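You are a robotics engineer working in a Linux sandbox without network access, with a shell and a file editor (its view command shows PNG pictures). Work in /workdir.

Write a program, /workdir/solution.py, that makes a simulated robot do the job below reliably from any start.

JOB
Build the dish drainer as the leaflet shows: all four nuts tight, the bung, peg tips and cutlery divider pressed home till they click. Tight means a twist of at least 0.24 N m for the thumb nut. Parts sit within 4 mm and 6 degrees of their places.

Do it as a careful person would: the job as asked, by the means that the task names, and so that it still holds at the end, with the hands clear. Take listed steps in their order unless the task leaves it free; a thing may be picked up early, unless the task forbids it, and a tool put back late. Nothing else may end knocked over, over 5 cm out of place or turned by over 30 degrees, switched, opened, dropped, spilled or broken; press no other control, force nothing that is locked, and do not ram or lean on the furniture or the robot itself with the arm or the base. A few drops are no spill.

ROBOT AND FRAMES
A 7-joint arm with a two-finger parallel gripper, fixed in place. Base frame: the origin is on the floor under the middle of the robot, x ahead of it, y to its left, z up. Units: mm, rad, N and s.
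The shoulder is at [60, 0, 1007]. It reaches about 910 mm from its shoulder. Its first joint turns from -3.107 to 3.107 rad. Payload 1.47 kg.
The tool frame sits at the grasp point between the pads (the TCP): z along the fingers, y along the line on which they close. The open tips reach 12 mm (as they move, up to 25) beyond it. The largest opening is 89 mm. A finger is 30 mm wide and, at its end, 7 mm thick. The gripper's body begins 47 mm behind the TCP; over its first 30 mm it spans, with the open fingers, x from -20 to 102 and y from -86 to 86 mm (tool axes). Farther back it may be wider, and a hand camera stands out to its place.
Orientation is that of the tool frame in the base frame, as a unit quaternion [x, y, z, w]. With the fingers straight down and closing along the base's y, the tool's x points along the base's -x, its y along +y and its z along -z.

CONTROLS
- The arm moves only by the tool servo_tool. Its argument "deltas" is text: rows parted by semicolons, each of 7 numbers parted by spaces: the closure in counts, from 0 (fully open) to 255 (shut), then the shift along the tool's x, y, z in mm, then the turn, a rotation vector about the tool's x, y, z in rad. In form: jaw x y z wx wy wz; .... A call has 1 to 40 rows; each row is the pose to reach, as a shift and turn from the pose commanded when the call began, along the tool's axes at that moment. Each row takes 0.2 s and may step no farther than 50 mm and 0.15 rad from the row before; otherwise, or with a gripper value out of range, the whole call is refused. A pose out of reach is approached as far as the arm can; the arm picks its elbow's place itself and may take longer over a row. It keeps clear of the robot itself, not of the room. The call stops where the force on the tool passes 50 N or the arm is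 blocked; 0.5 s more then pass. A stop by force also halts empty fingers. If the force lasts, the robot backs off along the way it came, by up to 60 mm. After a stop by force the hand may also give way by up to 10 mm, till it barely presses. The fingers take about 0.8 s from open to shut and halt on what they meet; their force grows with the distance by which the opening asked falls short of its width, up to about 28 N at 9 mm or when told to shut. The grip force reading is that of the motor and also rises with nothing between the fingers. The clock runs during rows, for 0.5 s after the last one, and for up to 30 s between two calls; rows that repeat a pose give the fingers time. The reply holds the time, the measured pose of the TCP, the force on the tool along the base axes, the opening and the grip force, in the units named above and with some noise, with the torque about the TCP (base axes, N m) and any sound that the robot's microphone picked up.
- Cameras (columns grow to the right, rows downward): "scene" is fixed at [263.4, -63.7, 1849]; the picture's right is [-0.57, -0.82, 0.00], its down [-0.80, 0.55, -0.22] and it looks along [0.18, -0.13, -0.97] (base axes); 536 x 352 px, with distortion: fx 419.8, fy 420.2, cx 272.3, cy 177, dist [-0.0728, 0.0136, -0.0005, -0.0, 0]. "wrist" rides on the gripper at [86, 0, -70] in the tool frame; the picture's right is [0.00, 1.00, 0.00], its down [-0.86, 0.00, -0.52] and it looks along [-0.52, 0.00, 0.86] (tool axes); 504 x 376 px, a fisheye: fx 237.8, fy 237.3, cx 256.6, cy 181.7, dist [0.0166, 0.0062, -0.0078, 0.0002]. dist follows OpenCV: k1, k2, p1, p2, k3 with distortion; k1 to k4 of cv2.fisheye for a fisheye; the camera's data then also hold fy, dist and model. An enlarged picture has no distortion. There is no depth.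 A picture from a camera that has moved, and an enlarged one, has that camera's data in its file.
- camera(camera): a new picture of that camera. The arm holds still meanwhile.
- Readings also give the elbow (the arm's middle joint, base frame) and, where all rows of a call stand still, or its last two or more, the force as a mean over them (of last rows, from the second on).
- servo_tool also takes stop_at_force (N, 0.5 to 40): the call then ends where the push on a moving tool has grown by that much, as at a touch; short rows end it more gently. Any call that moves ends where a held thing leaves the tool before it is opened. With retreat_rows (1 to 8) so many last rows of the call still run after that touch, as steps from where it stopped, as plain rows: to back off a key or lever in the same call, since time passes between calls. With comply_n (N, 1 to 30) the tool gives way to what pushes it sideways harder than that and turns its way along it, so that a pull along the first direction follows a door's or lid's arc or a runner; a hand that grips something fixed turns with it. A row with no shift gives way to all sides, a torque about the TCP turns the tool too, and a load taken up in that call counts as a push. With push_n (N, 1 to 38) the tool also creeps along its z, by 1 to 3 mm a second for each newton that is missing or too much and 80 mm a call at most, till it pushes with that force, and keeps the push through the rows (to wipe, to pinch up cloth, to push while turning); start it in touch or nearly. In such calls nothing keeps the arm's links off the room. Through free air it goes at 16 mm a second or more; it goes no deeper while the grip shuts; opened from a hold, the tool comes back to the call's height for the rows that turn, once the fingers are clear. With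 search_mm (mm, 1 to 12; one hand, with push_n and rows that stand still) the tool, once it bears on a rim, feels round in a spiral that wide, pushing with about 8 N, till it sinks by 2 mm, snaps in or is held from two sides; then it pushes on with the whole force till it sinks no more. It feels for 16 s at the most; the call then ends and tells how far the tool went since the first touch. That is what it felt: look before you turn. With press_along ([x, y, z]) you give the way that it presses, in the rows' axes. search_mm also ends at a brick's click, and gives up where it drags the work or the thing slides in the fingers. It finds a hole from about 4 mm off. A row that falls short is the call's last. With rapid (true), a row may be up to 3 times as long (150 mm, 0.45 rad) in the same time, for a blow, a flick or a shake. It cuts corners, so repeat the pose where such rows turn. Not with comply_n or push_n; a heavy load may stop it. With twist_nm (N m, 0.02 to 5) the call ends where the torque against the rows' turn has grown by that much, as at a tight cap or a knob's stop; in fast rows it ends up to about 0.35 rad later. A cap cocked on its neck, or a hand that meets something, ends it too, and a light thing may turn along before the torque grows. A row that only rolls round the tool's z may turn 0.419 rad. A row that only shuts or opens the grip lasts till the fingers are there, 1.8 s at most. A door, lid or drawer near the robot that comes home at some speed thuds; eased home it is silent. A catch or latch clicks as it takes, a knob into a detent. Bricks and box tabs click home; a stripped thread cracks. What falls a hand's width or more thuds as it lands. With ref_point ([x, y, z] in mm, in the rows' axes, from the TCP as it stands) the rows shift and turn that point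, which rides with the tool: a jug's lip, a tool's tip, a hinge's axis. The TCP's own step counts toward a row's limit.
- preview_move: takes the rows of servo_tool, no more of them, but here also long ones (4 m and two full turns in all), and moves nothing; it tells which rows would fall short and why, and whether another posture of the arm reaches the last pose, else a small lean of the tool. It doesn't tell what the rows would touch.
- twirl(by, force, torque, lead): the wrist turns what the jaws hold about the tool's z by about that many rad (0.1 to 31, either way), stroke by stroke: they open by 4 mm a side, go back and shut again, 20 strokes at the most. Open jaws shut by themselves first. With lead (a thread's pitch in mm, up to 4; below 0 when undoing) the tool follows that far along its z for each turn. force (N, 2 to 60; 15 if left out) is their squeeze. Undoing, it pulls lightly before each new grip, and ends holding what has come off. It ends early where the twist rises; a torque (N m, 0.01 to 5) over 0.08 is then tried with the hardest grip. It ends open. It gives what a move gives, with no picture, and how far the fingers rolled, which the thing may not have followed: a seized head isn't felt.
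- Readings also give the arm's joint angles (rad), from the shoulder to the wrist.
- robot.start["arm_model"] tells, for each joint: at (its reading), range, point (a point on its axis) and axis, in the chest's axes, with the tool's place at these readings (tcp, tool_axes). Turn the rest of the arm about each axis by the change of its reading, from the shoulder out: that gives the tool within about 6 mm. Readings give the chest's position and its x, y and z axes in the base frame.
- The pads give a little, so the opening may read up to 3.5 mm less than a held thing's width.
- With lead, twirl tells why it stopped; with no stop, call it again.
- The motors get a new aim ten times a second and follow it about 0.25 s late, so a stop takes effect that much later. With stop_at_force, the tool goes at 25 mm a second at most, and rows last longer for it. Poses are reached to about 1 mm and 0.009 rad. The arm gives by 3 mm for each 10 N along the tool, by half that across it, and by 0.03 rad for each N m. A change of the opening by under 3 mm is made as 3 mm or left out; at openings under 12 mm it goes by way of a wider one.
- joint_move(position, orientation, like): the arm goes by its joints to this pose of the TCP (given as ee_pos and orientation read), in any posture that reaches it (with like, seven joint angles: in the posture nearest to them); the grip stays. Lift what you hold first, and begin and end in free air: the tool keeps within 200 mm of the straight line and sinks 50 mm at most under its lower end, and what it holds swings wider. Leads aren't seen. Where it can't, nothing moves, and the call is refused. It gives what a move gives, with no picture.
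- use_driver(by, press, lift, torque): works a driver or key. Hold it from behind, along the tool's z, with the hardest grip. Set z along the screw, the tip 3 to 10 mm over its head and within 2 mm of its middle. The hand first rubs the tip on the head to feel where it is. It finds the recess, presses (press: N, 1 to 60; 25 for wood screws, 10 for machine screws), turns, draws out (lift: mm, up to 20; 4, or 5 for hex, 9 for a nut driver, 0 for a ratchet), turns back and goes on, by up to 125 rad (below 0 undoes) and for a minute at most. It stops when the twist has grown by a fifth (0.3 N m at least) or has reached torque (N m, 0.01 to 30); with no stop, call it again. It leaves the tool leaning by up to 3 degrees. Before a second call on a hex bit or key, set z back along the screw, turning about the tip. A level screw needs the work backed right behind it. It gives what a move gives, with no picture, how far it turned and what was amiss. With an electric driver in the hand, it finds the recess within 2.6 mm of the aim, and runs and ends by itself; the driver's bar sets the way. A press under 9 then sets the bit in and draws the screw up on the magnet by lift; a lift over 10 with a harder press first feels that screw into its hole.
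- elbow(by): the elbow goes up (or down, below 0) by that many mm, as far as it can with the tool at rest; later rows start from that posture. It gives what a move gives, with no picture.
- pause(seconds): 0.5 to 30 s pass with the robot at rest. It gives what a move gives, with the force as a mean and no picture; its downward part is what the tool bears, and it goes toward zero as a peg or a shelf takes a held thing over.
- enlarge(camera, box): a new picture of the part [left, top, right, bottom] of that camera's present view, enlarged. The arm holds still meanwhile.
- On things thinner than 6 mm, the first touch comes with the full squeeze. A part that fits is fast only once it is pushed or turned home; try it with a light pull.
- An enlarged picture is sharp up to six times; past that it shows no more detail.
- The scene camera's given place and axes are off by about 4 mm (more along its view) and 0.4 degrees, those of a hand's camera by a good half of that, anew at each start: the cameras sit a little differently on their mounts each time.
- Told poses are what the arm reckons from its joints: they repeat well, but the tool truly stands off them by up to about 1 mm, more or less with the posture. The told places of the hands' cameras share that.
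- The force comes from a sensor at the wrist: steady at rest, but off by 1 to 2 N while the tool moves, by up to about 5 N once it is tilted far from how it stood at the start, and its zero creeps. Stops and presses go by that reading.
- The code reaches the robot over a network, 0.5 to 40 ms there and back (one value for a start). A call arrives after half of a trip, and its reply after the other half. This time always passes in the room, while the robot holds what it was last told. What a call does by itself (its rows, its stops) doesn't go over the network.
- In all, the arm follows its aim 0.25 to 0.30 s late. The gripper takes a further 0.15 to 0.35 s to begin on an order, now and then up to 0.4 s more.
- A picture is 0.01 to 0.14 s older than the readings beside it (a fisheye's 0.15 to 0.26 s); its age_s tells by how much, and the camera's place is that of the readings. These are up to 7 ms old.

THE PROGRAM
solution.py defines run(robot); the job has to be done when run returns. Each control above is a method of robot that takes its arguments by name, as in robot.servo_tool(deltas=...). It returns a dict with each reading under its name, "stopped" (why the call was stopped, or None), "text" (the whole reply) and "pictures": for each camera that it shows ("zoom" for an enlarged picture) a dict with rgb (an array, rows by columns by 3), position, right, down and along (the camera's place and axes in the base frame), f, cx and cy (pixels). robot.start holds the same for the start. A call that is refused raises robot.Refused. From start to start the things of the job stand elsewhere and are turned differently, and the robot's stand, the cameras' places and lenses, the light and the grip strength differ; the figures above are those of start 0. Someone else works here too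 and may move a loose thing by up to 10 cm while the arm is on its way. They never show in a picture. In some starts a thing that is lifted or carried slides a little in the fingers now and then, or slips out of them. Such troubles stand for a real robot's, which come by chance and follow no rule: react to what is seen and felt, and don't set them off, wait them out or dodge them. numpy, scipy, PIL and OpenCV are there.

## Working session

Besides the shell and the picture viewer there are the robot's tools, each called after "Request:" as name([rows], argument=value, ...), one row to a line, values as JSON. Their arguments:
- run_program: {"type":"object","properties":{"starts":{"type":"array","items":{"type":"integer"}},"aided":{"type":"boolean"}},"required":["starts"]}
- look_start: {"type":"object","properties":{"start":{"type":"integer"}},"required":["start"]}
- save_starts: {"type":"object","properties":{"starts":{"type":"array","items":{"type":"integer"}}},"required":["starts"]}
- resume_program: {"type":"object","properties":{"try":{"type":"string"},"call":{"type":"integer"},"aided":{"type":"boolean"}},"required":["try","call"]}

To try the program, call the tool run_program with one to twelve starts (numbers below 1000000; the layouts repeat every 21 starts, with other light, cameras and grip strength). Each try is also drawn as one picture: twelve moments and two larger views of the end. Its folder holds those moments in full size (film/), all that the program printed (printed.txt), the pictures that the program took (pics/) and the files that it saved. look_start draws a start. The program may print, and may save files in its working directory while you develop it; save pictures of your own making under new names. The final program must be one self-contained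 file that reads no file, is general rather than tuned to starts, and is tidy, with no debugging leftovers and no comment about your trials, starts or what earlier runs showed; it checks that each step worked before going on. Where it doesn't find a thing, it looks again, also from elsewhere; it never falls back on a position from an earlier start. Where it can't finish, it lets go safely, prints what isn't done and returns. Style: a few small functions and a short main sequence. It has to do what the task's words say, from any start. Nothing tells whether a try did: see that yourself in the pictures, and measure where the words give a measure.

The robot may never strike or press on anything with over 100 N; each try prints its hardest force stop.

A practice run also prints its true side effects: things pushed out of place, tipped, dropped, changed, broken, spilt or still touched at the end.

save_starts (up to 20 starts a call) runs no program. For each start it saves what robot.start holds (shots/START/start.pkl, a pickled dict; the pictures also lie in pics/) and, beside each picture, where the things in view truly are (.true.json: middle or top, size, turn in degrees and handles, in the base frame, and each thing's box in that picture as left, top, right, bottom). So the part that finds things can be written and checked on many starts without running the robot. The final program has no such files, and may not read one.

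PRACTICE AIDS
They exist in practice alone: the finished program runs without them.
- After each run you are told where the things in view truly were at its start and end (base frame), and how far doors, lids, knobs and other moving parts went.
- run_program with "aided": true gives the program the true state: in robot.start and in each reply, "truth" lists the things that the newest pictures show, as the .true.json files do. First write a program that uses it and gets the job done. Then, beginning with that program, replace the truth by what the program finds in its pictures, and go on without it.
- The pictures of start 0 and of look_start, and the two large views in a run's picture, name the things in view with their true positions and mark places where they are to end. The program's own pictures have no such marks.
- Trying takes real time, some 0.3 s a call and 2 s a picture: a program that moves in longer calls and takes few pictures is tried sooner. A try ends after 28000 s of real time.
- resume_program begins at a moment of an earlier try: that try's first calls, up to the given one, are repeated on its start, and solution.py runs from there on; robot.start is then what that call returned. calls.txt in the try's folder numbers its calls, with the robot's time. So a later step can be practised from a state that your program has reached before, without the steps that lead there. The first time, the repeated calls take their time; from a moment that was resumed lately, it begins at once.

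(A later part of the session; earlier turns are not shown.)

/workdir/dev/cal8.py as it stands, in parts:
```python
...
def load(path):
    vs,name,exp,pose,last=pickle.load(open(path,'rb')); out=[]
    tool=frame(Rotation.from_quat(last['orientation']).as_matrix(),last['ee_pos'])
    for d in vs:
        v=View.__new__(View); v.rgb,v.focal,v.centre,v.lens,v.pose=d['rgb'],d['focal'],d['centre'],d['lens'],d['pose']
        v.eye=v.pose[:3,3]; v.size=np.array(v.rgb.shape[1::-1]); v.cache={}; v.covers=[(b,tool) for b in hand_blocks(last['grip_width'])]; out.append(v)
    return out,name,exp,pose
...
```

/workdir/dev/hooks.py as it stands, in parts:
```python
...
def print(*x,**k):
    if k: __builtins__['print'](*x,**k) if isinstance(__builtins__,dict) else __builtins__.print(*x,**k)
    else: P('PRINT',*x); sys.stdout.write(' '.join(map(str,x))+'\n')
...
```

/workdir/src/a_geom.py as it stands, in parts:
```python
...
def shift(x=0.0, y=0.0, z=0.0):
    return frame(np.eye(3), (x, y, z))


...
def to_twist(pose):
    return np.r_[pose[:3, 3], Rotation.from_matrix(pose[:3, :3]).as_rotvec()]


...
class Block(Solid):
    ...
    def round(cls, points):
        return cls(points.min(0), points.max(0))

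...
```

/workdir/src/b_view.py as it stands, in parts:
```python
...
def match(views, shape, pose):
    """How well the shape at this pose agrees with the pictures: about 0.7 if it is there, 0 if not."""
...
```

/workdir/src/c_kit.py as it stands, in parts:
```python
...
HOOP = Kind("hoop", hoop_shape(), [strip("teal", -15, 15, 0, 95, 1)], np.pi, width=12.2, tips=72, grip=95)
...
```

```bash
cd /workdir && cat dev/hooks.py && grep -n "sight_held HOOP\|trying again" runs/057*/out.txt | cut -c1-200 | head -120
```

```text
# ======== dev hooks
import pickle, time, os, sys, traceback
np.set_printoptions(precision=2,suppress=True,linewidth=170)
_out=open('out.txt','w'); _n=[0]; _log=[]; _t=[0.]; _calls=[0]
os.makedirs('fits',exist_ok=True)
def P(*x): print('[%d %.0f]'%(_calls[0],_t[0]),*x,file=_out,flush=True)
def _overlay(view,items,text=''):
    im=(255*(view.rgb[:,:,::-1]/255.)**0.7).astype(np.uint8).copy()
    for k,(sh,po) in enumerate(items):
        p,w,_=seen_outline(view,sh,po)
        for u in view.project(apply(po,p)):
            cv2.circle(im,(int(u[0]*16),int(u[1]*16)),8,[(0,0,255),(0,255,255),(255,0,255),(0,255,0)][k%4],-1,cv2.LINE_AA,4)
    cv2.putText(im,text,(3,14),0,0.45,(0,255,255),1)
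    return im
def SNAP(view,items=(),text=''):
    _n[0]+=1; cv2.imwrite('fits/%03d.jpg'%_n[0],_overlay(view,items,'%d %s'%(_n[0],text))); return _n[0]
def _name(shape): return next((k for k,v in globals().items() if isinstance(v,Kind) and v.shape is shape),'TIP' if sys._getframe(2).f_code.co_name=='sight_held' else '?')
_fit=fit
def fit(views,shape,expected,spread,reach,*a,**k):
    t=time.process_time(); score,pose=_fit(views,shape,expected,spread,reach,*a,**k); t=time.process_time()-t
    who=sys._getframe(1).f_code.co_name
    if who not in('<genexpr>','find','<listcomp>'):
        ids=[SNAP(v,[(shape,pose)],'%s %s %.2f'%(who,_name(shape),score)) for v in views]
        P('   fit',who,_name(shape),ids,'%.2f'%score,'at',pose[:3,3],'d',pose[:3,3]-expected[:3,3],np.degrees(to_twist(inv(expected)@pose)[3:]),'%.1fs'%t)
        if DUMP: pickle.dump(([(dict(rgb=v.rgb,focal=v.focal,centre=v.centre,lens=v.lens,pose=v.pose)) for v in views],_name(shape),expected,pose,_last[0]),open('fits/%03d.pkl'%ids[0],'wb'))
    return score,pose
DUMP=True; _last=[None]
class Rec:
    def __init__(s,r): s._r=r; s.start=r.start; s.Refused=r.Refused
    def __getattr__(s,name):
        def f(**k):
            _calls[0]+=1; r=getattr(s._r,name)(**k)
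            if 'ee_pos' in r:
                _t[0]=r['t']; _last[0]={a:r[a] for a in('ee_pos','orientation','grip_width')}
                o={a:b for a,b in k.items() if a!='deltas'}
                extra=[l for l in r['text'].split('\n') if l.split(':')[0] not in('t','ee_pos','orientation','force','torque','grip_width','grasp_force','joint angles','elbow','chest position','chest axes',"joints allow a turn about the tool's z of",'mean force','')]
                d=k.get('deltas','').split(';')
                P('  ',name[:5],*([len(d),' '.join('%.3g'%float(v) for v in d[-1].split())] if d[0] else []),o or '','>',*r['ee_pos'],'F',*r['force'],'T',r['torque'][2],'w',r['grip_width'],'J'+','.join('%.1f'%a for a in r['joint angles']),*extra)
            return r
        return f
def SCENE(robot,point,w=60,text=''):
    p=robot.start['pictures']['scene']; v=View(dict(p,model=None),told_pose(p)); u=v.project(np.array(point,float)); h=w*2/3
    u=np.clip(u,(w/2,h/2),v.size-(w/2,h/2)); z=robot.enlarge(camera='scene',box=[int(a) for a in(u[0]-w/2,u[1]-h/2,u[0]+w/2,u[1]+h/2)])['pictures']['zoom']
    return SNAP(View(z,told_pose(z)),[],text)
_run=run
def run(robot):
    try: _run(Rec(robot))
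    except BaseException:
        P(traceback.format_exc()); raise
    finally: P('end')
_KINDS={v.name:v for v in list(globals().values()) if isinstance(v,Kind)}
def SAVE(b,tag):
    T=lambda t:t and (t.kind.name,t.pose)
    pickle.dump(dict(mount=b.arm.mount,told=b.arm.told_mount,lens=b.arm.lens,jaw=b.arm.jaw,aim=b.arm.aim,level=b.level,edge=b.edge,base=T(b.base),holder=T(b.holder),leaflet=T(b.leaflet),held=T(b.held),
        loose=[T(t) for t in b.loose],built=[T(t) for t in b.built],call=_calls[0],scene=_scene[0]),open('state_%d.pkl'%_calls[0],'wb')); P('STATE',tag)
_scene=[None]
def LOAD(robot,path):
    d=pickle.load(open(path,'rb')); robot.start=dict(robot.start,pictures=dict(wrist=d['lens'],scene=d['scene'])); b=Bench(robot); a=b.arm; _scene[0]=d['scene']
    T=lambda t:t and Thing(_KINDS[t[0]],t[1])
    a.mount,a.told_mount,a.jaw,a.aim,a.still=d['mount'],d['told'],d['jaw'],d['aim'],False; b.level=d['level']; b.edge=d.get('edge'); _calls[0]=d['call']
    b.base,b.holder,b.leaflet,b.held=T(d['base']),T(d['holder']),T(d['leaflet']),T(d['held']); b.loose=[T(t) for t in d['loose']]; b.built=[T(t) for t in d['built']]
    return b
_run2=run
def run(robot):
    _scene[0]=robot.start.get('pictures',{}).get('scene'); _run2(robot)

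def print(*x,**k):
    if k: __builtins__['print'](*x,**k) if isinstance(__builtins__,dict) else __builtins__.print(*x,**k)
    else: P('PRINT',*x); sys.stdout.write(' '.join(map(str,x))+'\n')
_B=[None]
def _wrap(name,after=None):
    f=globals()[name]
    def g(*a,**k):
        t=time.process_time()
        if name=='build': SAVE(a[0],'step %d %s'%(PLAN.index(a[1]),a[1].kind.name))
        r=f(*a,**k)
        if after: after(r,time.process_time()-t,*a)
        return r
    globals()[name]=g
def _stock(r,t,b,views,*a):
    P('   stock gone',[(g.kind.name,g.pose[:2,3].round().tolist()) for g in r],'lack',[k.name for k in LOOSE if b.lacking(k)],[SNAP(v,[(p.kind.shape,p.pose) for p in b.things() if p.kind in LOOSE or p.kind in(LEAFLET,HOLDER)],'stock') for v in views],'%.1fs'%t)
def _insert(r,t,b,step,seat,*a):
    e=to_twist(inv(seat)@b.arm.tool@b.held.pose); P('   inserted',step.kind.name,e[:3],np.degrees(e[3:]))
_wrap('build'); _wrap('take_stock',_stock); _wrap('insert',_insert)
_wrap('choose',lambda r,t,*a:P('   chose',r[0].kind.name,r[0].pose[:3,3].round(),'polar',to_polar(r[0].pose@r[1])[[1,3,4,5]],'at',r[1][:3,3].round(),'%.1fs'%t))
_wrap('examine',lambda r,t,b,k,spot:P('   EXAMINE',k.name,spot[:2,3].round(),r and (r.pose[:3,3].round(1),'lean %.0f'%np.degrees(lean(r.pose)),r.fallen),'%.1fs'%t,_exam[0]))
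_any=any_poses
def any_poses(views,kind,point,level):
    found=_any(views,kind,point,level); po=found[0] if found else shift(*point); sc=match(views,kind.shape,po); _exam[0]=('%.2f'%sc,[SNAP(v,[(kind.shape,po)],'examine %.2f'%sc) for v in views])
    pickle.dump(([dict(rgb=v.rgb,focal=v.focal,centre=v.centre,lens=v.lens,pose=v.pose) for v in views],kind.name.upper(),shift(*point),po,_last[0]),open('fits/%03d.pkl'%_exam[0][1][0],'wb'))
    return found
_col=coloured
def coloured(view,part):
    pixels = view.project(part.cloud[view.shows(part.cloud)]).round().astype(int)
    P('   COLOUR %s %.2f of %d'%(part.kind.name,(tones_of(view)[pixels[:, 1], pixels[:, 0]] == list(PALETTE).index(part.kind.tone)).sum()/max(len(pixels),1),len(pixels)))
    return _col(view,part)
_exam=[None]
_wrap('best_rest',lambda r,t,*a:sys._getframe(2).f_code.co_name=='set_down' and r[1] is not None and P('   REST %.1f'%r[0],r[1][:3,3].round(),'lean %.0f'%np.degrees(lean(r[1])),'polar',to_polar(r[1]@a[2])[[1,3,4,5]]))
_low=Bench.low_way
def _low_way(b,room,corners,goal,pace):
    way=_low(b,room,corners,goal,pace)
    if pace<30:
        z=np.array([(t@b.held.pose)[2,3]-b.level for t in way]); P('   WAY',b.held.kind.name,'corners',len(corners),'n',len(way),'z',z[::max(1,len(z)//10)].round().astype(int).tolist(),int(z[-1]))
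    return way
Bench.low_way=_low_way
_wrap('final_twist',lambda r,t,*a:P('   TWIST %.2f'%r))
_wrap('calibrate',lambda r,t,b:P('   CAL level %.1f'%b.level,to_twist(inv(b.arm.told_mount)@b.arm.mount)*[1,1,1,57,57,57],'leaflet',b.leaflet and b.leaflet.pose[:2,3]))
75:[66 105] PRINT trying again: the rail is not as it was
442:[380 586]    fit sight_held HOOP [77] 0.40 at [492.56 -83.01 790.98] d [ 1.65 -0.92 -0.11] [-0.69 -0.57  0.33] 0.1s
443:[380 586]    fit sight_held HOOP [78] 0.40 at [491.76 -83.1  790.38] d [ 0.86 -1.01 -0.71] [-0.62 -0.47  0.75] 0.0s
444:[380 586]    fit sight_held HOOP [79] 0.74 at [489.81 -74.73 790.61] d [-1.1   7.36 -0.48] [ 4.41  0.29 -0.22] 1.6s
445:[380 586] PRINT trying again: the hoop has moved in the fingers
452:[386 593]    fit sight_held HOOP [81] 0.74 at [491.72 -82.52 790.75] d [ 0.49  0.19 -0.07] [ 0.02 -0.28 -0.1 ] 0.1s
453:[386 593]    fit sight_held HOOP [82] 0.74 at [491.73 -82.51 790.69] d [ 0.5   0.19 -0.13] [ 0.02 -0.31 -0.1 ] 0.0s
454:[386 593]    fit sight_held HOOP [83] 0.74 at [491.74 -82.53 790.53] d [ 0.52  0.18 -0.28] [ 0.02 -0.44 -0.12] 1.6s
487:[413 639]    fit sight_held HOOP [90] 0.12 at [ 493.05 -116.37  791.21] d [-0.14  1.26  0.03] [ 0.82  0.   -0.19] 0.1s
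488:[413 639]    fit sight_held HOOP [91] 0.37 at [ 494.52 -118.31  773.65] d [  1.32  -0.69 -17.54] [-0.37 -0.77 -0.45] 0.0s
489:[413 639]    fit sight_held HOOP [92] 0.34 at [ 468.08 -124.38  802.78] d [-25.11  -6.75  11.6 ] [-3.25 14.09  0.25] 1.5s
490:[414 639]    fit sight_held HOOP [93, 94] 0.61 at [ 432.02 -122.11  804.2 ] d [-61.18  -4.48  13.01] [-1.52 38.7  -2.4 ] 9.8s
491:[414 639] PRINT trying again: the hoop has moved in the fingers
498:[420 661]    fit sight_held HOOP [96] 0.40 at [ 477.33 -120.34  790.92] d [-1.08 -0.88  0.06] [-0.37  0.07 -0.62] 0.1s
499:[420 661]    fit sight_held HOOP [97] 0.38 at [ 478.24 -118.62  798.65] d [-0.18  0.84  7.79] [0.52 0.08 0.23] 0.0s
500:[420 661]    fit sight_held HOOP [98] 0.42 at [ 482.08 -118.56  796.22] d [3.67 0.9  5.36] [ 0.36 -2.8   0.21] 2.0s
501:[421 661]    fit sight_held HOOP [99, 100] 0.39 at [505.71 -93.92 773.67] d [ 27.3   25.54 -17.19] [ 14.61 -13.44  -0.41] 8.8s
507:[426 677] PRINT trying again: the hoop did not go in
514:[432 686]    fit sight_held HOOP [103] 0.42 at [ 478.03 -119.12  791.09] d [-0.7   0.25  0.07] [ 0.25  0.07 -0.11] 0.1s
515:[432 686]    fit sight_held HOOP [104] 0.42 at [ 478.77 -119.19  793.63] d [0.04 0.17 2.61] [ 0.12 -0.03 -0.21] 0.0s
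516:[432 686]    fit sight_held HOOP [105] 0.42 at [ 477.72 -119.07  793.04] d [-1.01  0.29  2.02] [ 0.24  0.5  -0.23] 2.2s
517:[433 686]    fit sight_held HOOP [106, 107] 0.54 at [ 403.23 -123.7   938.47] d [-75.5   -4.34 147.45] [ -0.5  113.36  -0.71] 9.9s
523:[438 704] PRINT trying again: the hoop did not go in
534:[448 720]    fit sight_held HOOP [110] 0.39 at [ 477.41 -119.42  790.96] d [-0.24  0.06  0.06] [ 0.06  0.04 -0.09] 0.1s
535:[448 720]    fit sight_held HOOP [111] 0.39 at [ 477.69 -119.35  791.8 ] d [0.04 0.12 0.9 ] [ 0.08 -0.03 -0.13] 0.0s
536:[448 720]    fit sight_held HOOP [112] 0.42 at [ 455.47 -123.94  802.97] d [-22.18  -4.47  12.07] [-1.94 16.09  0.08] 2.1s
537:[449 720]    fit sight_held HOOP [113, 114] 0.60 at [ 400.39 -125.49  892.77] d [-77.25  -6.02 101.88] [-1.71 86.83  0.22] 10.0s
538:[449 720] PRINT trying again: the hoop has moved in the fingers
539:[450 720]    fit sight_held HOOP [115] 0.55 at [ 400.13 -125.34  892.63] d [-0.26  0.16 -0.15] [ 0.07 -0.09  0.07] 0.1s
540:[450 720]    fit sight_held HOOP [116] 0.57 at [ 400.36 -125.3   890.06] d [-0.03  0.19 -2.71] [0.1  0.1  0.07] 0.0s
541:[450 720]    fit sight_held HOOP [117] 0.63 at [ 400.32 -125.54  893.47] d [-0.07 -0.04  0.7 ] [-0.03  0.12 -0.05] 1.4s
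546:[453 744]    fit sight_held HOOP [118] 0.43 at [570.31 169.02 865.31] d [-1.65 -0.5   0.53] [0.05 0.19 0.12] 0.1s
547:[453 744]    fit sight_held HOOP [119] 0.43 at [571.27 169.01 867.08] d [-0.7  -0.51  2.31] [-0.16 -0.86  0.12] 0.1s
548:[453 744]    fit sight_held HOOP [120] 0.42 at [583.35 172.57 882.41] d [11.38  3.05 17.63] [-0.24 12.19  0.38] 1.7s
549:[454 744]    fit sight_held HOOP [121, 122] 0.61 at [602.74 179.96 891.42] d [30.78 10.44 26.64] [ 0.78 40.37  0.13] 8.4s
554:[458 763] PRINT trying again: the hoop does not go in as it is held
683:[492 832]    fit sight_held HOOP [229] 0.68 at [682.98 103.12 768.73] d [-0.2   0.16  0.89] [ 0.67 -0.08 -0.5 ] 0.1s
684:[492 832]    fit sight_held HOOP [230] 0.68 at [682.85 103.08 768.65] d [-0.33  0.12  0.81] [ 0.72 -0.15 -0.47] 0.1s
685:[492 832]    fit sight_held HOOP [231] 0.75 at [681.2  102.46 765.87] d [-1.98 -0.5  -1.97] [-0.01 -0.35  1.04] 2.5s
692:[498 851]    fit sight_held HOOP [233] 0.73 at [ 492.32 -117.67  792.1 ] d [-0.9   1.07  0.34] [-0.65 -0.4  -0.  ] 0.1s
693:[498 851]    fit sight_held HOOP [234] 0.73 at [ 492.28 -117.61  792.23] d [-0.94  1.13  0.47] [-0.72 -0.52 -0.17] 0.1s
694:[498 851]    fit sight_held HOOP [235] 0.73 at [ 492.28 -117.63  792.21] d [-0.94  1.11  0.45] [-0.69 -0.47 -0.07] 2.0s
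700:[503 858] PRINT trying again: the hoop did not go in
707:[509 866]    fit sight_held HOOP [238] 0.72 at [ 493.6  -118.94  790.51] d [ 0.16 -0.12 -0.09] [ 0.08  0.1  -0.01] 0.1s
708:[509 866]    fit sight_held HOOP [239] 0.72 at [ 493.62 -118.97  790.48] d [ 0.18 -0.15 -0.12] [ 0.1   0.1  -0.01] 0.1s
709:[509 866]    fit sight_held HOOP [240] 0.73 at [ 493.57 -118.93  790.48] d [ 0.13 -0.1  -0.12] [0.08 0.09 0.02] 2.0s
715:[514 873] PRINT trying again: the hoop did not go in
722:[520 881]    fit sight_held HOOP [243] 0.72 at [ 494.3  -119.1   791.21] d [ 0.17 -0.64 -0.  ] [ 0.42 -0.03 -0.03] 0.1s
723:[520 881]    fit sight_held HOOP [244] 0.72 at [ 494.33 -119.01  791.2 ] d [ 0.2  -0.55 -0.02] [0.39 0.1  0.02] 0.1s
724:[520 881]    fit sight_held HOOP [245] 0.73 at [ 494.3  -119.11  791.21] d [ 0.17 -0.65 -0.  ] [ 0.43 -0.04 -0.04] 2.0s
729:[524 887] PRINT trying again: the hoop did not go in
736:[530 896]    fit sight_held HOOP [248] 0.73 at [ 493.85 -118.58  790.99] d [-0.11  0.09  0.02] [-0.04 -0.04 -0.05] 0.1s
737:[530 896]    fit sight_held HOOP [249] 0.73 at [ 493.84 -118.57  791.01] d [-0.12  0.1   0.04] [-0.05 -0.07 -0.09] 0.1s
738:[530 896]    fit sight_held HOOP [250] 0.73 at [ 493.85 -118.59  791.  ] d [-0.11  0.08  0.03] [-0.03 -0.04 -0.03] 2.2s
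743:[534 902] PRINT trying again: the hoop did not go in
750:[540 910]    fit sight_held HOOP [253] 0.73 at [ 492.58 -118.58  791.12] d [-0.27  0.2   0.03] [-0.12 -0.16  0.05] 0.1s
751:[540 910]    fit sight_held HOOP [254] 0.73 at [ 492.57 -118.6   791.13] d [-0.28  0.18  0.04] [-0.11 -0.16  0.07] 0.1s
752:[540 910]    fit sight_held HOOP [255] 0.73 at [ 492.6  -118.64  791.13] d [-0.25  0.14  0.04] [-0.08 -0.16  0.05] 2.2s
758:[545 917] PRINT trying again: the hoop did not go in
765:[551 925]    fit sight_held HOOP [258] 0.71 at [ 492.48 -119.08  790.98] d [-0.3   0.04  0.07] [-0.04 -0.02  0.19] 0.1s
766:[551 925]    fit sight_held HOOP [259] 0.73 at [ 492.54 -119.28  791.04] d [-0.24 -0.16  0.13] [ 0.04 -0.15 -0.  ] 0.1s
767:[551 925]    fit sight_held HOOP [260] 0.72 at [ 493.03 -119.7   790.97] d [ 0.25 -0.59  0.06] [0.35 0.34 0.06] 2.2s
799:[577 969]    fit sight_held HOOP [267] 0.62 at [ 496.15 -154.31  790.95] d [-0.06 -0.03 -0.02] [-0.08  0.02 -0.24] 0.1s
800:[577 969]    fit sight_held HOOP [268] 0.61 at [ 496.14 -154.32  790.94] d [-0.07 -0.04 -0.04] [-0.09  0.04 -0.24] 0.1s
801:[577 969]    fit sight_held HOOP [269] 0.61 at [ 496.17 -154.32  790.96] d [-0.04 -0.03 -0.02] [-0.11  0.02 -0.25] 1.6s
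832:[602 1012]    fit sight_held HOOP [276] 0.67 at [ 498.77 -190.93  791.12] d [-0.04 -0.67  0.04] [-0.57 -0.09  0.01] 0.1s
833:[602 1012]    fit sight_held HOOP [277] 0.64 at [ 499.01 -191.02  791.32] d [ 0.2  -0.76  0.25] [-0.59 -0.09  0.16] 0.0s
834:[602 1012]    fit sight_held HOOP [278] 0.67 at [ 498.78 -190.94  791.14] d [-0.03 -0.68  0.07] [-0.58 -0.08  0.01] 1.6s
866:[628 1059]    fit sight_held HOOP [285] 0.36 at [ 504.68 -223.08  790.85] d [ 0.68  2.07 -0.03] [-1.19  0.32  0.76] 0.1s
867:[628 1059]    fit sight_held HOOP [286] 0.39 at [ 503.54 -222.19  800.23] d [-0.47  2.96  9.35] [-1.8  -0.16  0.12] 0.1s
868:[628 1059]    fit sight_held HOOP [287] 0.42 at [ 505.48 -220.28  801.44] d [ 1.47  4.87 10.57] [-3.05  2.42 -0.24] 1.7s
869:[629 1059]    fit sight_held HOOP [288, 289] 0.47 at [ 445.78 -213.91  828.03] d [-58.22  11.24  37.16] [-10.06 -51.05  -0.13] 11.0s
874:[633 1075] PRINT trying again: the hoop did not go in
881:[639 1084]    fit sight_held HOOP [292] 0.42 at [ 503.43 -224.42  791.27] d [-0.41  1.79 -0.04] [-0.96 -0.41 -0.59] 0.1s
882:[639 1084]    fit sight_held HOOP [293] 0.42 at [ 504.74 -224.68  800.37] d [0.91 1.54 9.06] [-0.89  0.6  -0.59] 0.1s
883:[639 1084]    fit sight_held HOOP [294] 0.41 at [ 495.84 -223.82  804.62] d [-7.99  2.4  13.31] [-1.86 -3.6  -0.29] 1.8s
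884:[640 1084]    fit sight_held HOOP [295, 296] 0.45 at [ 445.04 -215.3   830.85] d [-58.8   10.92  39.54] [ -9.32 -52.85  -0.96] 11.6s
890:[645 1105] PRINT trying again: the hoop did not go in
897:[651 1114]    fit sight_held HOOP [299] 0.41 at [ 503.35 -225.61  791.01] d [ 0.3   0.34 -0.04] [-0.13 -0.02 -0.17] 0.1s
898:[651 1114]    fit sight_held HOOP [300] 0.52 at [ 502.35 -225.69  786.21] d [-0.69  0.26 -4.84] [-0.03 -0.4   0.01] 0.1s
899:[651 1114]    fit sight_held HOOP [301] 0.43 at [ 480.71 -222.    793.99] d [-22.34   3.95   2.94] [ -3.23 -13.68   0.14] 1.7s
904:[655 1119] PRINT trying again: the hoop did not go in
911:[661 1128]    fit sight_held HOOP [304] 0.54 at [ 503.68 -225.74  790.64] d [-0.22  0.23  0.09] [ 0.07 -0.13 -0.26] 0.1s
912:[661 1128]    fit sight_held HOOP [305] 0.53 at [ 503.67 -225.75  790.66] d [-0.22  0.21  0.11] [ 0.07 -0.12 -0.24] 0.1s
913:[661 1128]    fit sight_held HOOP [306] 0.47 at [ 484.4  -222.31  794.9 ] d [-19.5    3.65   4.35] [ -2.98 -11.6   -0.03] 1.8s
918:[665 1133] PRINT trying again: the hoop did not go in
925:[671 1142]    fit sight_held HOOP [309] 0.52 at [ 503.13 -225.12  790.44] d [ 0.16  0.48 -0.  ] [-0.2   0.06 -0.12] 0.1s
926:[671 1142]    fit sight_held HOOP [310] 0.53 at [ 503.06 -225.13  790.31] d [ 0.1   0.47 -0.13] [-0.18  0.08 -0.13] 0.1s
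927:[671 1142]    fit sight_held HOOP [311] 0.46 at [ 488.97 -221.81  792.84] d [-13.99   3.8    2.4 ] [-2.67 -8.2  -0.41] 1.8s
```

```bash
cd /workdir && d=$(ls -d runs/057*) && cat dev/tile.py && python dev/tile.py /workdir/dev/t.png 3 1.0 $d/fits/096.jpg $d/fits/100.jpg $d/fits/114.jpg $d/fits/285.jpg $d/fits/300.jpg $d/fits/304.jpg
```

```text
import sys, cv2, numpy as np
out=sys.argv[1]; cols=int(sys.argv[2]); sc=float(sys.argv[3])
ims=[]
for f in sys.argv[4:]:
    im=cv2.imread(f)
    im=cv2.resize(im,None,fx=sc,fy=sc,interpolation=cv2.INTER_CUBIC if sc>1 else cv2.INTER_AREA)
    cv2.putText(im,f.split('/')[-1][:-4],(3,14),0,0.45,(0,255,255),1)
    ims.append(im)
H=max(i.shape[0] for i in ims);W=max(i.shape[1] for i in ims)
ims=[np.pad(i,((0,H-i.shape[0]),(0,W-i.shape[1]),(0,0))) for i in ims]
while len(ims)%cols: ims.append(np.zeros_like(ims[0]))
cv2.imwrite(out,np.vstack([np.hstack(ims[i:i+cols]) for i in range(0,len(ims),cols)]))
```

View /workdir/dev/t.png

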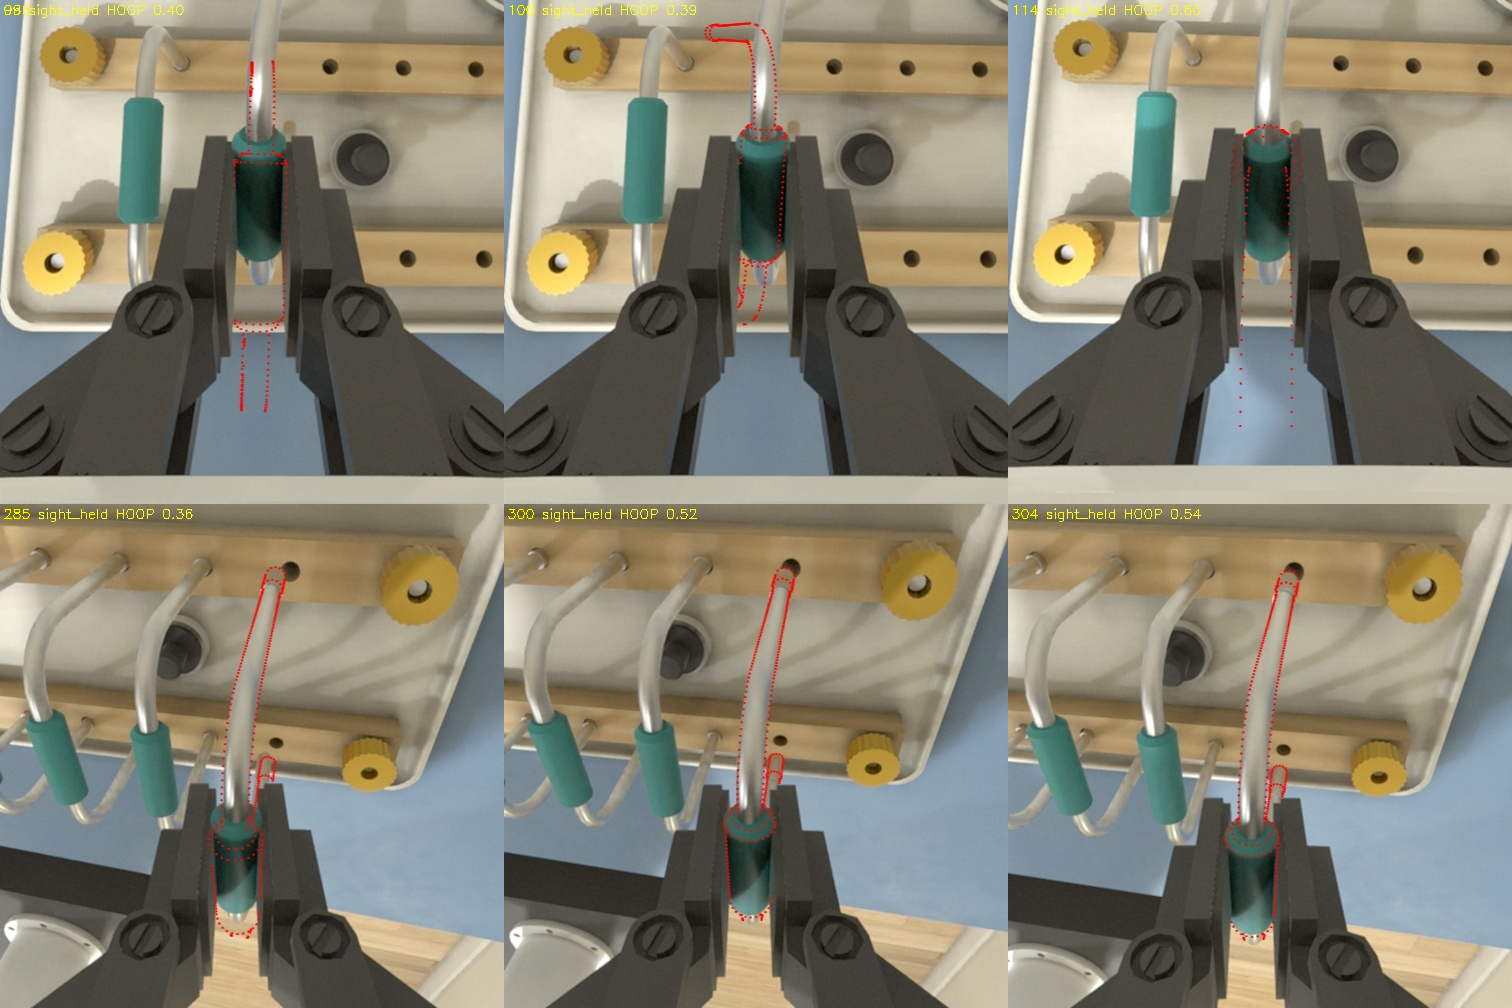

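```bash
cd /workdir && cat src/a_geom.py | sed -n 95,251p && sed -n 1,104p src/d_spot.py
```

```text
    way = unit(corners[piece + 1] - corners[piece])
    return corners[piece] + way * (at - run[piece])[:, None], way


def circle(radius, z, step, centre=(0, 0)):
    angle = np.linspace(0, 2 * np.pi, max(12, int(2 * np.pi * radius / step)), endpoint=False)
    c, s = np.cos(angle), np.sin(angle)
    return np.c_[centre[0] + radius * c, centre[1] + radius * s, 0 * c + z], np.c_[-s, c, 0 * c]


def joined(curves):
    return tuple(np.concatenate(part) for part in zip(*curves))


# ---------------------------------------------------------------- solids and their outlines

class Solid:
    """A body that lies within the box from low to high."""

    def hides(self, eye, points):
        """Which points it hides from the eye."""
        ray = unit(eye - points) + 1e-9
        a, b = (self.low - points) / ray, (self.high - points) / ray
        enter = np.maximum(np.minimum(a, b).max(1), 0.6)
        leave = np.minimum(np.maximum(a, b).min(1), np.linalg.norm(eye - points, axis=1))
        hidden = enter < leave
        if hidden.any():
            stages = enter[hidden, None] + (leave - enter)[hidden, None] * np.linspace(0, 1, 48) ** 1.5
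            hidden[hidden] = self.inside(points[hidden, None] + ray[hidden, None] * stages[..., None]).any(1)
        return hidden


class Turned(Solid):
    """A solid of revolution about z, from an anticlockwise outline of (radius, z) corners."""

    def __init__(self, *profile):
        self.profile = np.array(profile, float)
        side = unit(np.roll(self.profile, -1, axis=0) - self.profile)
        self.normals = np.c_[side[:, 1], -side[:, 0]]
        radius, top = self.profile.max(0)
        self.low, self.high = np.array([-radius, -radius, self.profile[:, 1].min()]), np.array([radius, radius, top])
        cells = np.round((self.profile - [0, self.low[2] - 1]) * 10).astype(np.int32)
        section = cv2.fillPoly(np.zeros(cells.max(0)[::-1] + 10, np.uint8), [cells], 1)
        self.section = cv2.erode(section, np.ones((5, 5), np.uint8)) > 0

    def inside(self, p):
        rows, cols = self.section.shape
        row = np.clip((p[..., 2] - self.low[2] + 1) * 10 + 0.5, 0, rows - 1).astype(int)
        col = np.clip(np.hypot(p[..., 0], p[..., 1]) * 10 + 0.5, 0, cols - 1).astype(int)
        return self.section[row, col]

    def cloud(self):
        rings = np.r_[self.profile, along(self.profile, 10)[0]]
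        return np.vstack([circle(r, z, 6)[0] for r, z in rings])

    def outline(self, eye, step):
        curves, out, azimuth = [], np.hypot(eye[0], eye[1]), np.arctan2(eye[1], eye[0])
        for i, (r, z) in enumerate(self.profile):
            before, after = self.normals[i - 1], self.normals[i]
            if r > 0:
                points, ways = circle(r, z, step)
                toward = points[:, :2] @ eye[:2] / r - r
                faces = [n[0] * toward + n[1] * (eye[2] - z) > 0 for n in (before, after)]
                sharp = before[0] * after[1] - before[1] * after[0] > 0.4
                keep = faces[0] | faces[1] if sharp else faces[0] ^ faces[1]
                curves.append((points[keep], ways[keep]))
            ends = np.array([(r, z), self.profile[(i + 1) % len(self.profile)]])
            graze = after[0] * r + after[1] * (z - eye[2])
            if after[0] > 0.1 and abs(graze) < after[0] * out:
                for angle in azimuth + np.array([-1, 1]) * np.arccos(graze / (after[0] * out)):
                    line = np.c_[np.outer(ends[:, 0], [np.cos(angle), np.sin(angle)]), ends[:, 1]]
                    curves.append(along(line, step))
        return joined(curves)


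class Block(Solid):
    """A box between two corners, with upright bores of (x, radius) on its middle line."""

    def __init__(self, a, b, bores=()):
        self.low, self.high, self.bores = np.minimum(a, b).astype(float), np.maximum(a, b).astype(float), bores

    @classmethod
    def round(cls, points):
        return cls(points.min(0), points.max(0))

    def inside(self, p):
        return ((p > self.low + 0.2) & (p < self.high - 0.2)).all(-1)

    def distance(self, p):
        """How far points lie outside the box; below 0 inside."""
        beyond = np.maximum(self.low - p, p - self.high)
        return np.linalg.norm(np.maximum(beyond, 0), axis=1) + np.minimum(beyond.max(1), 0)

    def cloud(self):
        lines = [np.linspace(a, b, 2 + int((b - a) / 10)) for a, b in zip(self.low[:2], self.high[:2])]
        return np.stack(np.meshgrid(*lines, [self.low[2], self.high[2]]), -1).reshape(-1, 3)

    def outline(self, eye, step):
        corners = np.array(list(itertools.product(*zip(self.low, self.high))))
        edges = [along([a, b], step) for a, b in itertools.combinations(corners, 2) if np.count_nonzero(a != b) == 1]
        face = self.high[2] if eye[2] > self.low[2] else self.low[2]
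        return joined(edges + [circle(r, face, step / 3, (x, 0)) for x, r in self.bores])


class Wire(Solid):
    """A round wire along a polyline."""

    def __init__(self, path, radius):
        self.path, self.radius = np.array(path, float), radius
        self.low, self.high = self.path.min(0) - radius, self.path.max(0) + radius
        self.core = cKDTree(along(path, radius / 4)[0])

    def inside(self, p):
        return np.isfinite(self.core.query(p, distance_upper_bound=self.radius - 0.2)[0])

    def cloud(self):
        points = along(self.path, 8)[0]
        return np.vstack([points + self.radius * way for way in np.r_[np.eye(3), -np.eye(3)[:2]]])

    def outline(self, eye, step):
        points, ways = along(self.path, step)
        across = np.cross(ways, unit(points - eye))
        clear = np.linalg.norm(across, axis=1) > 0.1
        points, ways, across = points[clear], ways[clear], unit(across[clear]) * self.radius
        return joined([(points + across, ways), (points - across, ways)])


class Rim(Wire):
    """The rounded upper edge of a tray, anticlockwise; its far sides stand out against the blue table."""

    def hides(self, eye, points):
        return np.zeros(len(points), bool)

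    def outline(self, eye, step):
        points, ways = along(self.path, 0.7 * step)
        far = (np.cross(ways, UP) * (points - eye)).sum(1) > 0
        return (points + self.radius * unit(np.cross(points - eye, ways)))[far], ways[far]


class Shape:
    """Solids at their poses, with the spacing of their outlines' points."""

    def __init__(self, solids, step):
        self.solids = [entry if isinstance(entry, tuple) else (entry, SAME) for entry in solids]
        self.step = step
        self.cloud = np.vstack([apply(at, solid.cloud()) for solid, at in self.solids])

    def placed(self, pose):
        return [(solid, pose @ at) for solid, at in self.solids]

    def outline(self, eye):
        """The points of its edges as seen from eye, hidden ones too; their directions; which are on a rim."""
        curves = [(solid, at) + solid.outline(apply(inv(at), eye), self.step) for solid, at in self.solids]
        return joined([(apply(at, points), ways @ at[:3, :3].T, np.full(len(points), isinstance(solid, Rim)))
                       for solid, at, points, ways in curves])


# ---------------------------------------------------------------- spotting things by their colours

# Log brightness, redness and greenness against the table's own.
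PALETTE = {"table": (-0.1, 0.05, 0), "black": (-1.0, 0.5, 0), "amber": (-0.35, 1.75, 0.36), "white": (0.5, 0.58, 0.02),
           "bamboo": (0.14, 1.1, 0.09), "brown": (-0.46, 1.23, 0.05), "teal": (-0.45, -0.4, 0.42)}
CELL = 4.0
# Poses of a thing that only its edges tell apart.
LOOKALIKES = {BASE: [SAME, turn(z=np.pi)], RAIL: [shift(x) for x in (-36, 0, 36)],
              HOOP: [turn(x=0.05 * k) for k in range(-3, 4)], DIVIDER: [turn(z=0.2 * k) for k in range(-3, 5)]}


def tones_of(view):
    """For each pixel, the number of its colour in the palette; one more for shade, -1 where the view is covered."""
    logs = np.log(cv2.GaussianBlur(view.rgb.astype(np.float32), (0, 0), 0.8) + 4)
    blue = np.where(logs.mean(2) > 3, logs[..., 2] - logs[..., 0], -1)
    relative = logs - np.median(logs[blue > np.percentile(blue, 92)], axis=0)
    colours = relative @ np.array([(1 / 3, 1 / 3, 1 / 3), (1, 0, -1), (-0.5, 1, -0.5)]).T
    tones = np.argmin([np.linalg.norm((colours - tone) * (0.6, 1, 2), axis=2) for tone in PALETTE.values()], axis=0)
    tones = tones.astype(np.int16)
    light = (40 * logs.mean(2)).astype(np.uint8)
    shaded = (tones == list(PALETTE).index("black")) & (light > cv2.medianBlur(light, 51) - 16.0)
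    tones[shaded] = len(PALETTE)
    for solid, at in view.covers:
        cv2.fillConvexPoly(tones, cv2.convexHull(view.project(apply(at, solid.cloud())).astype(np.int32)), -1)
    rows, cols = np.indices(tones.shape)
    tones[np.hypot(cols - view.centre[0], rows - view.centre[1]) > view.size[0] / 2 - 6] = -1
    return tones


class Survey:
    """The colours that some views show over a square of the table, height by height."""

    def __init__(self, views, middle, radius):
        self.views, self.tones, self.layers = views, [tones_of(view) for view in views], {}
        line = np.arange(-radius, radius + 1, CELL)
        self.cells = np.stack(np.broadcast_arrays(line[None], line[:, None], 0.0), -1) + middle
        self.bare = cv2.erode(np.uint8(self.layer("table", 0) > 0.6), np.ones((4, 4), np.uint8))
        self.table = self.bare.copy()
        if self.bare.any():
            cv2.fillConvexPoly(self.table, cv2.convexHull(cv2.findNonZero(self.bare)), 1)

    def edge(self):
        """The corners of the table, from the large patches of its colour."""
        labels, stats = cv2.connectedComponentsWithStats(self.bare)[1:3]
        areas = stats[1:, cv2.CC_STAT_AREA]
        large = np.isin(labels, 1 + np.flatnonzero(areas > areas.max() / 10))
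        return cv2.convexHull(self.cells[large][:, :2].astype(np.float32))

    def layer(self, tone, z):
        """The share of the views that show this colour at this height; steep views count most."""
        if (tone, z) not in self.layers:
            points = self.cells + z * UP
            seen = np.array([cv2.remap(tones, view.project(points).astype(np.float32), None, cv2.INTER_NEAREST,
                                       borderValue=-1) for view, tones in zip(self.views, self.tones)])
            weights = np.array([unit(view.eye - points)[..., 2] ** 6 for view in self.views]) * (seen >= 0)
            share = (weights * (seen == list(PALETTE).index(tone))).sum(0) / (weights.sum(0) + 1e-3)
            self.layers[tone, z] = share.astype(np.float32)
        return self.layers[tone, z]

    def scores(self, marks, yaw):
        total = 0
        for tone, points, weight in marks:
            cells = np.round(apply(turn(z=yaw), points)[:, 1::-1] / CELL).astype(int)
            half = np.abs(cells).max()
            kernel = np.zeros((2 * half + 1, 2 * half + 1), np.float32)
            np.add.at(kernel, tuple((cells + half).T), weight / len(cells))
            total += cv2.filter2D(self.layer(tone, points[0, 2]), -1, kernel, borderType=cv2.BORDER_CONSTANT)
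        return total

    def peaks(self, kind, count, yaws):
        """The poses that suit a kind's marks best, with their scores."""
        maps = np.array([cv2.GaussianBlur(self.scores(kind.marks, yaw), (0, 0), 0.7) for yaw in yaws])
        best, found = maps.max(0) * self.table, []
        while len(found) < count and best.max() > 0.3:
            row, col = np.unravel_index(best.argmax(), best.shape)
            pose = shift(*self.cells[row, col]) @ turn(z=yaws[maps[:, row, col].argmax()])
            found.append((best[row, col], pose))
            extent = np.abs(kind.shape.cloud[:, :2]).max(0)
            best[(np.abs(apply(inv(pose), self.cells)[..., :2]) < extent * 1.5).all(-1)] = 0
        return found

    def patches(self, kind):
        """The middles of all patches of a kind's colour."""
        share = np.max([self.layer(kind.tone, z) for z in np.arange(8, kind.top + 20, 12)], axis=0) * self.table
        solid = cv2.erode(np.uint8(share > 0.7), np.ones((2, 2), np.uint8))
        middles = cv2.connectedComponentsWithStats(solid)[3][1:]
        return [shift(*self.cells[0, 0]) @ shift(*CELL * middle) for middle in middles]

    def find(self, kind, count=1, yaws=None):
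        """Poses at which both the colours and the edges suit a kind, the best first."""
        if yaws is None:
            yaws = np.arange(0, kind.period, 0.075) if kind.shape.cloud[:, 0].max() > 50 else [0.0]
        found = []
        for colour, pose in self.peaks(kind, count + 2, yaws):
            views = sorted(self.views, key=lambda view: -view.shows(apply(pose, kind.shape.cloud[::5])).mean()
                           * view.scale(pose[:3, 3]))[:2]
            spread = (10, 10, 0, 0, 0, 0.1 * bool(kind.period))
            score, pose = max((fit(views, kind.shape, pose @ other, spread, 10)
                               for other in LOOKALIKES.get(kind, [SAME])), key=first)
            if score > 0.25 and score + colour > 0.85 and all(apart(pose, other) > 10 for _, other in found):
                found.append((score + colour, pose))
        return [pose for _, pose in sorted(found, key=first, reverse=True)[:count]]
```

```bash
cd /workdir && cat > dev/hoopset.py <<'E'
import sys; sys.argv=['x']; __name__='m'
exec(open('dev/cal8.py').read())
items=[]
for f in sorted(sum((glob.glob('runs/%s*/out.txt'%r) for r in ('046','051','052','055','057')),[])):
    L=open(f).read().split('\n'); groups=[]
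    for i,l in enumerate(L):
        m=re.match(r'\[(\d+) \d+\]\s+fit sight_held HOOP \[(\d+)\] (\S+)',l)
        if m:
            if groups and groups[-1]['call']==m.group(1): groups[-1]['fits'].append((int(m.group(2)),float(m.group(3))))
            else: groups.append(dict(call=m.group(1),line=i,fits=[(int(m.group(2)),float(m.group(3)))]))
    for g in groups:
        nxt=next((l for l in L[g['line']:] if 'PRINT' in l or 'inserted' in l or 'STATE' in l),'')
        k=int(np.argmax([s-0.04*i for i,(_,s) in enumerate(g['fits'])]))
        g.update(dir=f[:-7],best=k,ok='inserted' in nxt,next=nxt[-40:]); items.append(g)
pickle.dump(items,open('dev/hoopset.pkl','wb'))
print(len(items),sum(g['ok'] for g in items))
s=np.array([g['fits'][g['best']][1] for g in items if g['ok']]); print(np.percentile(s,[0,5,25,50,75,95]).round(2).tolist())
for g in items:
    if not g['ok'] or g['best']:
        v,_,e,p=load(g['dir']+'fits/%03d.pkl'%g['fits'][g['best']][0]); t=to_twist(inv(e@shift(z=95))@p@shift(z=95))
        print(g['dir'][5:],g['fits'],g['best'],t[:3],np.degrees(t[3:]),g['next'][-32:] if not g['ok'] else 'OK')
E
python dev/hoopset.py | cut -c1-190
```

```text
283 240
[0.52, 0.59, 0.67, 0.7, 0.73, 0.77]
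046_start104/ [(114, 0.39), (115, 0.54), (116, 0.71)] 2 [ 0.2 -0.1  2.7] [-2.9 -0.1  0.1] he hoop has moved in the fingers
051_start101/ [(140, 0.42), (141, 0.45), (142, 0.53)] 2 [ 0.2 -0.1 -3.5] [-2.3 -5.1  0.9] he hoop has moved in the fingers
051_start101/ [(144, 0.59), (145, 0.59), (146, 0.66)] 0 [-0.  0. -0.] [0.3 0.9 0.1] ng again: the hoop did not go in
051_start101/ [(149, 0.57), (150, 0.57), (151, 0.58)] 0 [-0.3 -0.1 -0.1] [-0.2  0.1  0.2] ng again: the hoop did not go in
051_start101/ [(154, 0.56), (155, 0.55), (156, 0.58)] 0 [ 0.  -0.  -0.1] [-0.7 -0.5 -0. ] ng again: the hoop did not go in
051_start101/ [(159, 0.57), (160, 0.54), (161, 0.6)] 0 [-0.1  0.1 -0.1] [-0.5  0.4  0.1] ng again: the hoop did not go in
051_start101/ [(164, 0.54), (165, 0.54), (166, 0.56)] 0 [ 0.  -0.1 -0. ] [-0.5 -0.2  0. ] ng again: the hoop did not go in
051_start113/ [(100, 0.2), (101, 0.33), (102, 0.6)] 2 [ 2.4  0.1 -0.7] [4.2 8.2 0.5] he hoop has moved in the fingers
051_start113/ [(104, 0.55), (105, 0.53), (106, 0.69)] 2 [-2.1  0.  -6.8] [ 0.2 -8.  -0.2] he hoop has moved in the fingers
051_start115/ [(108, 0.36), (109, 0.37), (110, 0.64)] 2 [-0.7  0.1 -1.1] [ 3.4 -0.3 -0.1] he hoop has moved in the fingers
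052_start120/ [(231, 0.25), (232, 0.36), (233, 0.6)] 2 [3.1 0.  1.2] [ 3.9 10.2  0.4] he hoop has moved in the fingers
052_start120/ [(235, 0.62), (236, 0.61), (237, 0.75)] 2 [-1.9 -0.  -7.7] [-0.6 -9.8  0. ] he hoop has moved in the fingers
052_start121/ [(115, 0.73), (116, 0.75), (117, 0.69)] 0 [-0.4 -0.   0.3] [-1.6 -0.3 -0.3] ng again: the hoop did not go in
052_start123/ [(121, 0.37), (122, 0.39), (123, 0.7)] 2 [ 0.6 -0.1 -0.6] [-3.8  0.7  0. ] he hoop has moved in the fingers
052_start126/ [(130, 0.54), (131, 0.66), (132, 0.59)] 1 [-0.  -0.3 -2.8] [-1.2  0.3  0.5] OK
052_start127/ [(79, 0.61), (80, 0.67), (81, 0.59)] 1 [ 0.  -0.2  1.2] [ 2.7  0.1 -0.3] OK
052_start127/ [(97, 0.41), (98, 0.43), (99, 0.6)] 2 [ 0.7 -0.2  1.3] [ 3.6  0.6 -0.5] he hoop has moved in the fingers
055_start128/ [(77, 0.74), (78, 0.73), (79, 0.73)] 0 [-0.3  0.1 -0. ] [-0.7  0.1 -0. ] ng again: the hoop did not go in
055_start128/ [(100, 0.4), (101, 0.4), (102, 0.68)] 2 [-0.7  0.1 -0.5] [ 3.2  0.  -0.2] he hoop has moved in the fingers
055_start128/ [(113, 0.21), (114, 0.34), (115, 0.62)] 2 [-0.9 -0.2 -7.8] [ 5.  -0.2  0.2] he hoop has moved in the fingers
055_start130/ [(84, 0.39), (85, 0.38), (86, 0.68)] 2 [ 0.2 -0.1  0.5] [ 3.7  0.5 -0.2] he hoop has moved in the fingers
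055_start130/ [(88, 0.47), (89, 0.65), (90, 0.58)] 1 [ 0.  -0.2 -6.3] [ 1.8 -0.  -0.6] he hoop has moved in the fingers
055_start134/ [(99, 0.78), (100, 0.77), (101, 0.79)] 0 [-0.1 -0.  -0. ] [-0.1  0.1  0.3] ng again: the hoop did not go in
055_start137/ [(91, 0.67), (92, 0.67), (93, 0.68)] 0 [ 0.1  0.2 -0.1] [-0.7 -0.1 -0.4] ng again: the hoop did not go in
055_start137/ [(96, 0.68), (97, 0.67), (98, 0.68)] 0 [-0.1  0.2 -0. ] [ 0.   0.2 -0.1] ng again: the hoop did not go in
055_start137/ [(110, 0.55), (111, 0.51), (112, 0.6)] 0 [-0.8 -0.1  0.2] [-0.8  0.2  0.1] ng again: the hoop did not go in
055_start137/ [(115, 0.53), (116, 0.52), (117, 0.59)] 0 [-0.  -0.1 -0.1] [0.1 0.5 0.2] ng again: the hoop did not go in
055_start137/ [(120, 0.58), (121, 0.57), (122, 0.62)] 0 [-0.2 -0.2 -0.1] [-0.1  0.3  0.1] ng again: the hoop did not go in
057_start149/ [(77, 0.4), (78, 0.4), (79, 0.74)] 2 [-0.2  0.1 -0.8] [ 4.4  0.3 -0.2] he hoop has moved in the fingers
057_start149/ [(90, 0.12), (91, 0.37), (92, 0.34)] 1 [ -0.   -0.2 -17.5] [-0.4 -0.8 -0.4] he hoop has moved in the fingers
057_start149/ [(96, 0.4), (97, 0.38), (98, 0.42)] 0 [-1.  -0.2  0.1] [-0.4  0.1 -0.6] ng again: the hoop did not go in
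057_start149/ [(103, 0.42), (104, 0.42), (105, 0.42)] 0 [-0.6 -0.1  0.1] [ 0.2  0.1 -0.1] ng again: the hoop did not go in
057_start149/ [(110, 0.39), (111, 0.39), (112, 0.42)] 0 [-0.2 -0.   0.1] [ 0.1  0.  -0.1] he hoop has moved in the fingers
057_start149/ [(115, 0.55), (116, 0.57), (117, 0.63)] 0 [-0.   0.1 -0.3] [ 0.1 -0.1  0.1] oop does not go in as it is held
057_start149/ [(118, 0.43), (119, 0.43), (120, 0.42)] 0 [ 0.9 -0.1 -1.7] [0.  0.2 0.1] oop does not go in as it is held
057_start149/ [(229, 0.68), (230, 0.68), (231, 0.75)] 0 [-0.  -0.2  0.2] [ 0.7 -0.1 -0.5] ng again: the hoop did not go in
057_start149/ [(233, 0.73), (234, 0.73), (235, 0.73)] 0 [ 0.2 -0.   0.3] [-0.7 -0.4 -0. ] ng again: the hoop did not go in
057_start149/ [(238, 0.72), (239, 0.72), (240, 0.73)] 0 [ 0.  -0.  -0.1] [ 0.1  0.1 -0. ] ng again: the hoop did not go in
057_start149/ [(243, 0.72), (244, 0.72), (245, 0.73)] 0 [-0.2 -0.1 -0. ] [ 0.4 -0.  -0. ] ng again: the hoop did not go in
057_start149/ [(248, 0.73), (249, 0.73), (250, 0.73)] 0 [ 0. -0.  0.] [-0. -0. -0.] ng again: the hoop did not go in
057_start149/ [(253, 0.73), (254, 0.73), (255, 0.73)] 0 [-0. -0.  0.] [-0.1 -0.2  0. ] ng again: the hoop did not go in
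057_start149/ [(285, 0.36), (286, 0.39), (287, 0.42)] 0 [-0.3 -0.  -0.1] [-1.2  0.3  0.8] ng again: the hoop did not go in
057_start149/ [(292, 0.42), (293, 0.42), (294, 0.41)] 0 [-0.4 -0.2 -0.1] [-1.  -0.4 -0.6] ng again: the hoop did not go in
057_start149/ [(299, 0.41), (300, 0.52), (301, 0.43)] 1 [-0.  -0.2 -4.8] [-0.  -0.4  0. ] ng again: the hoop did not go in
057_start149/ [(304, 0.54), (305, 0.53), (306, 0.47)] 0 [-0.  -0.4  0.1] [ 0.1 -0.1 -0.3] ng again: the hoop did not go in
```

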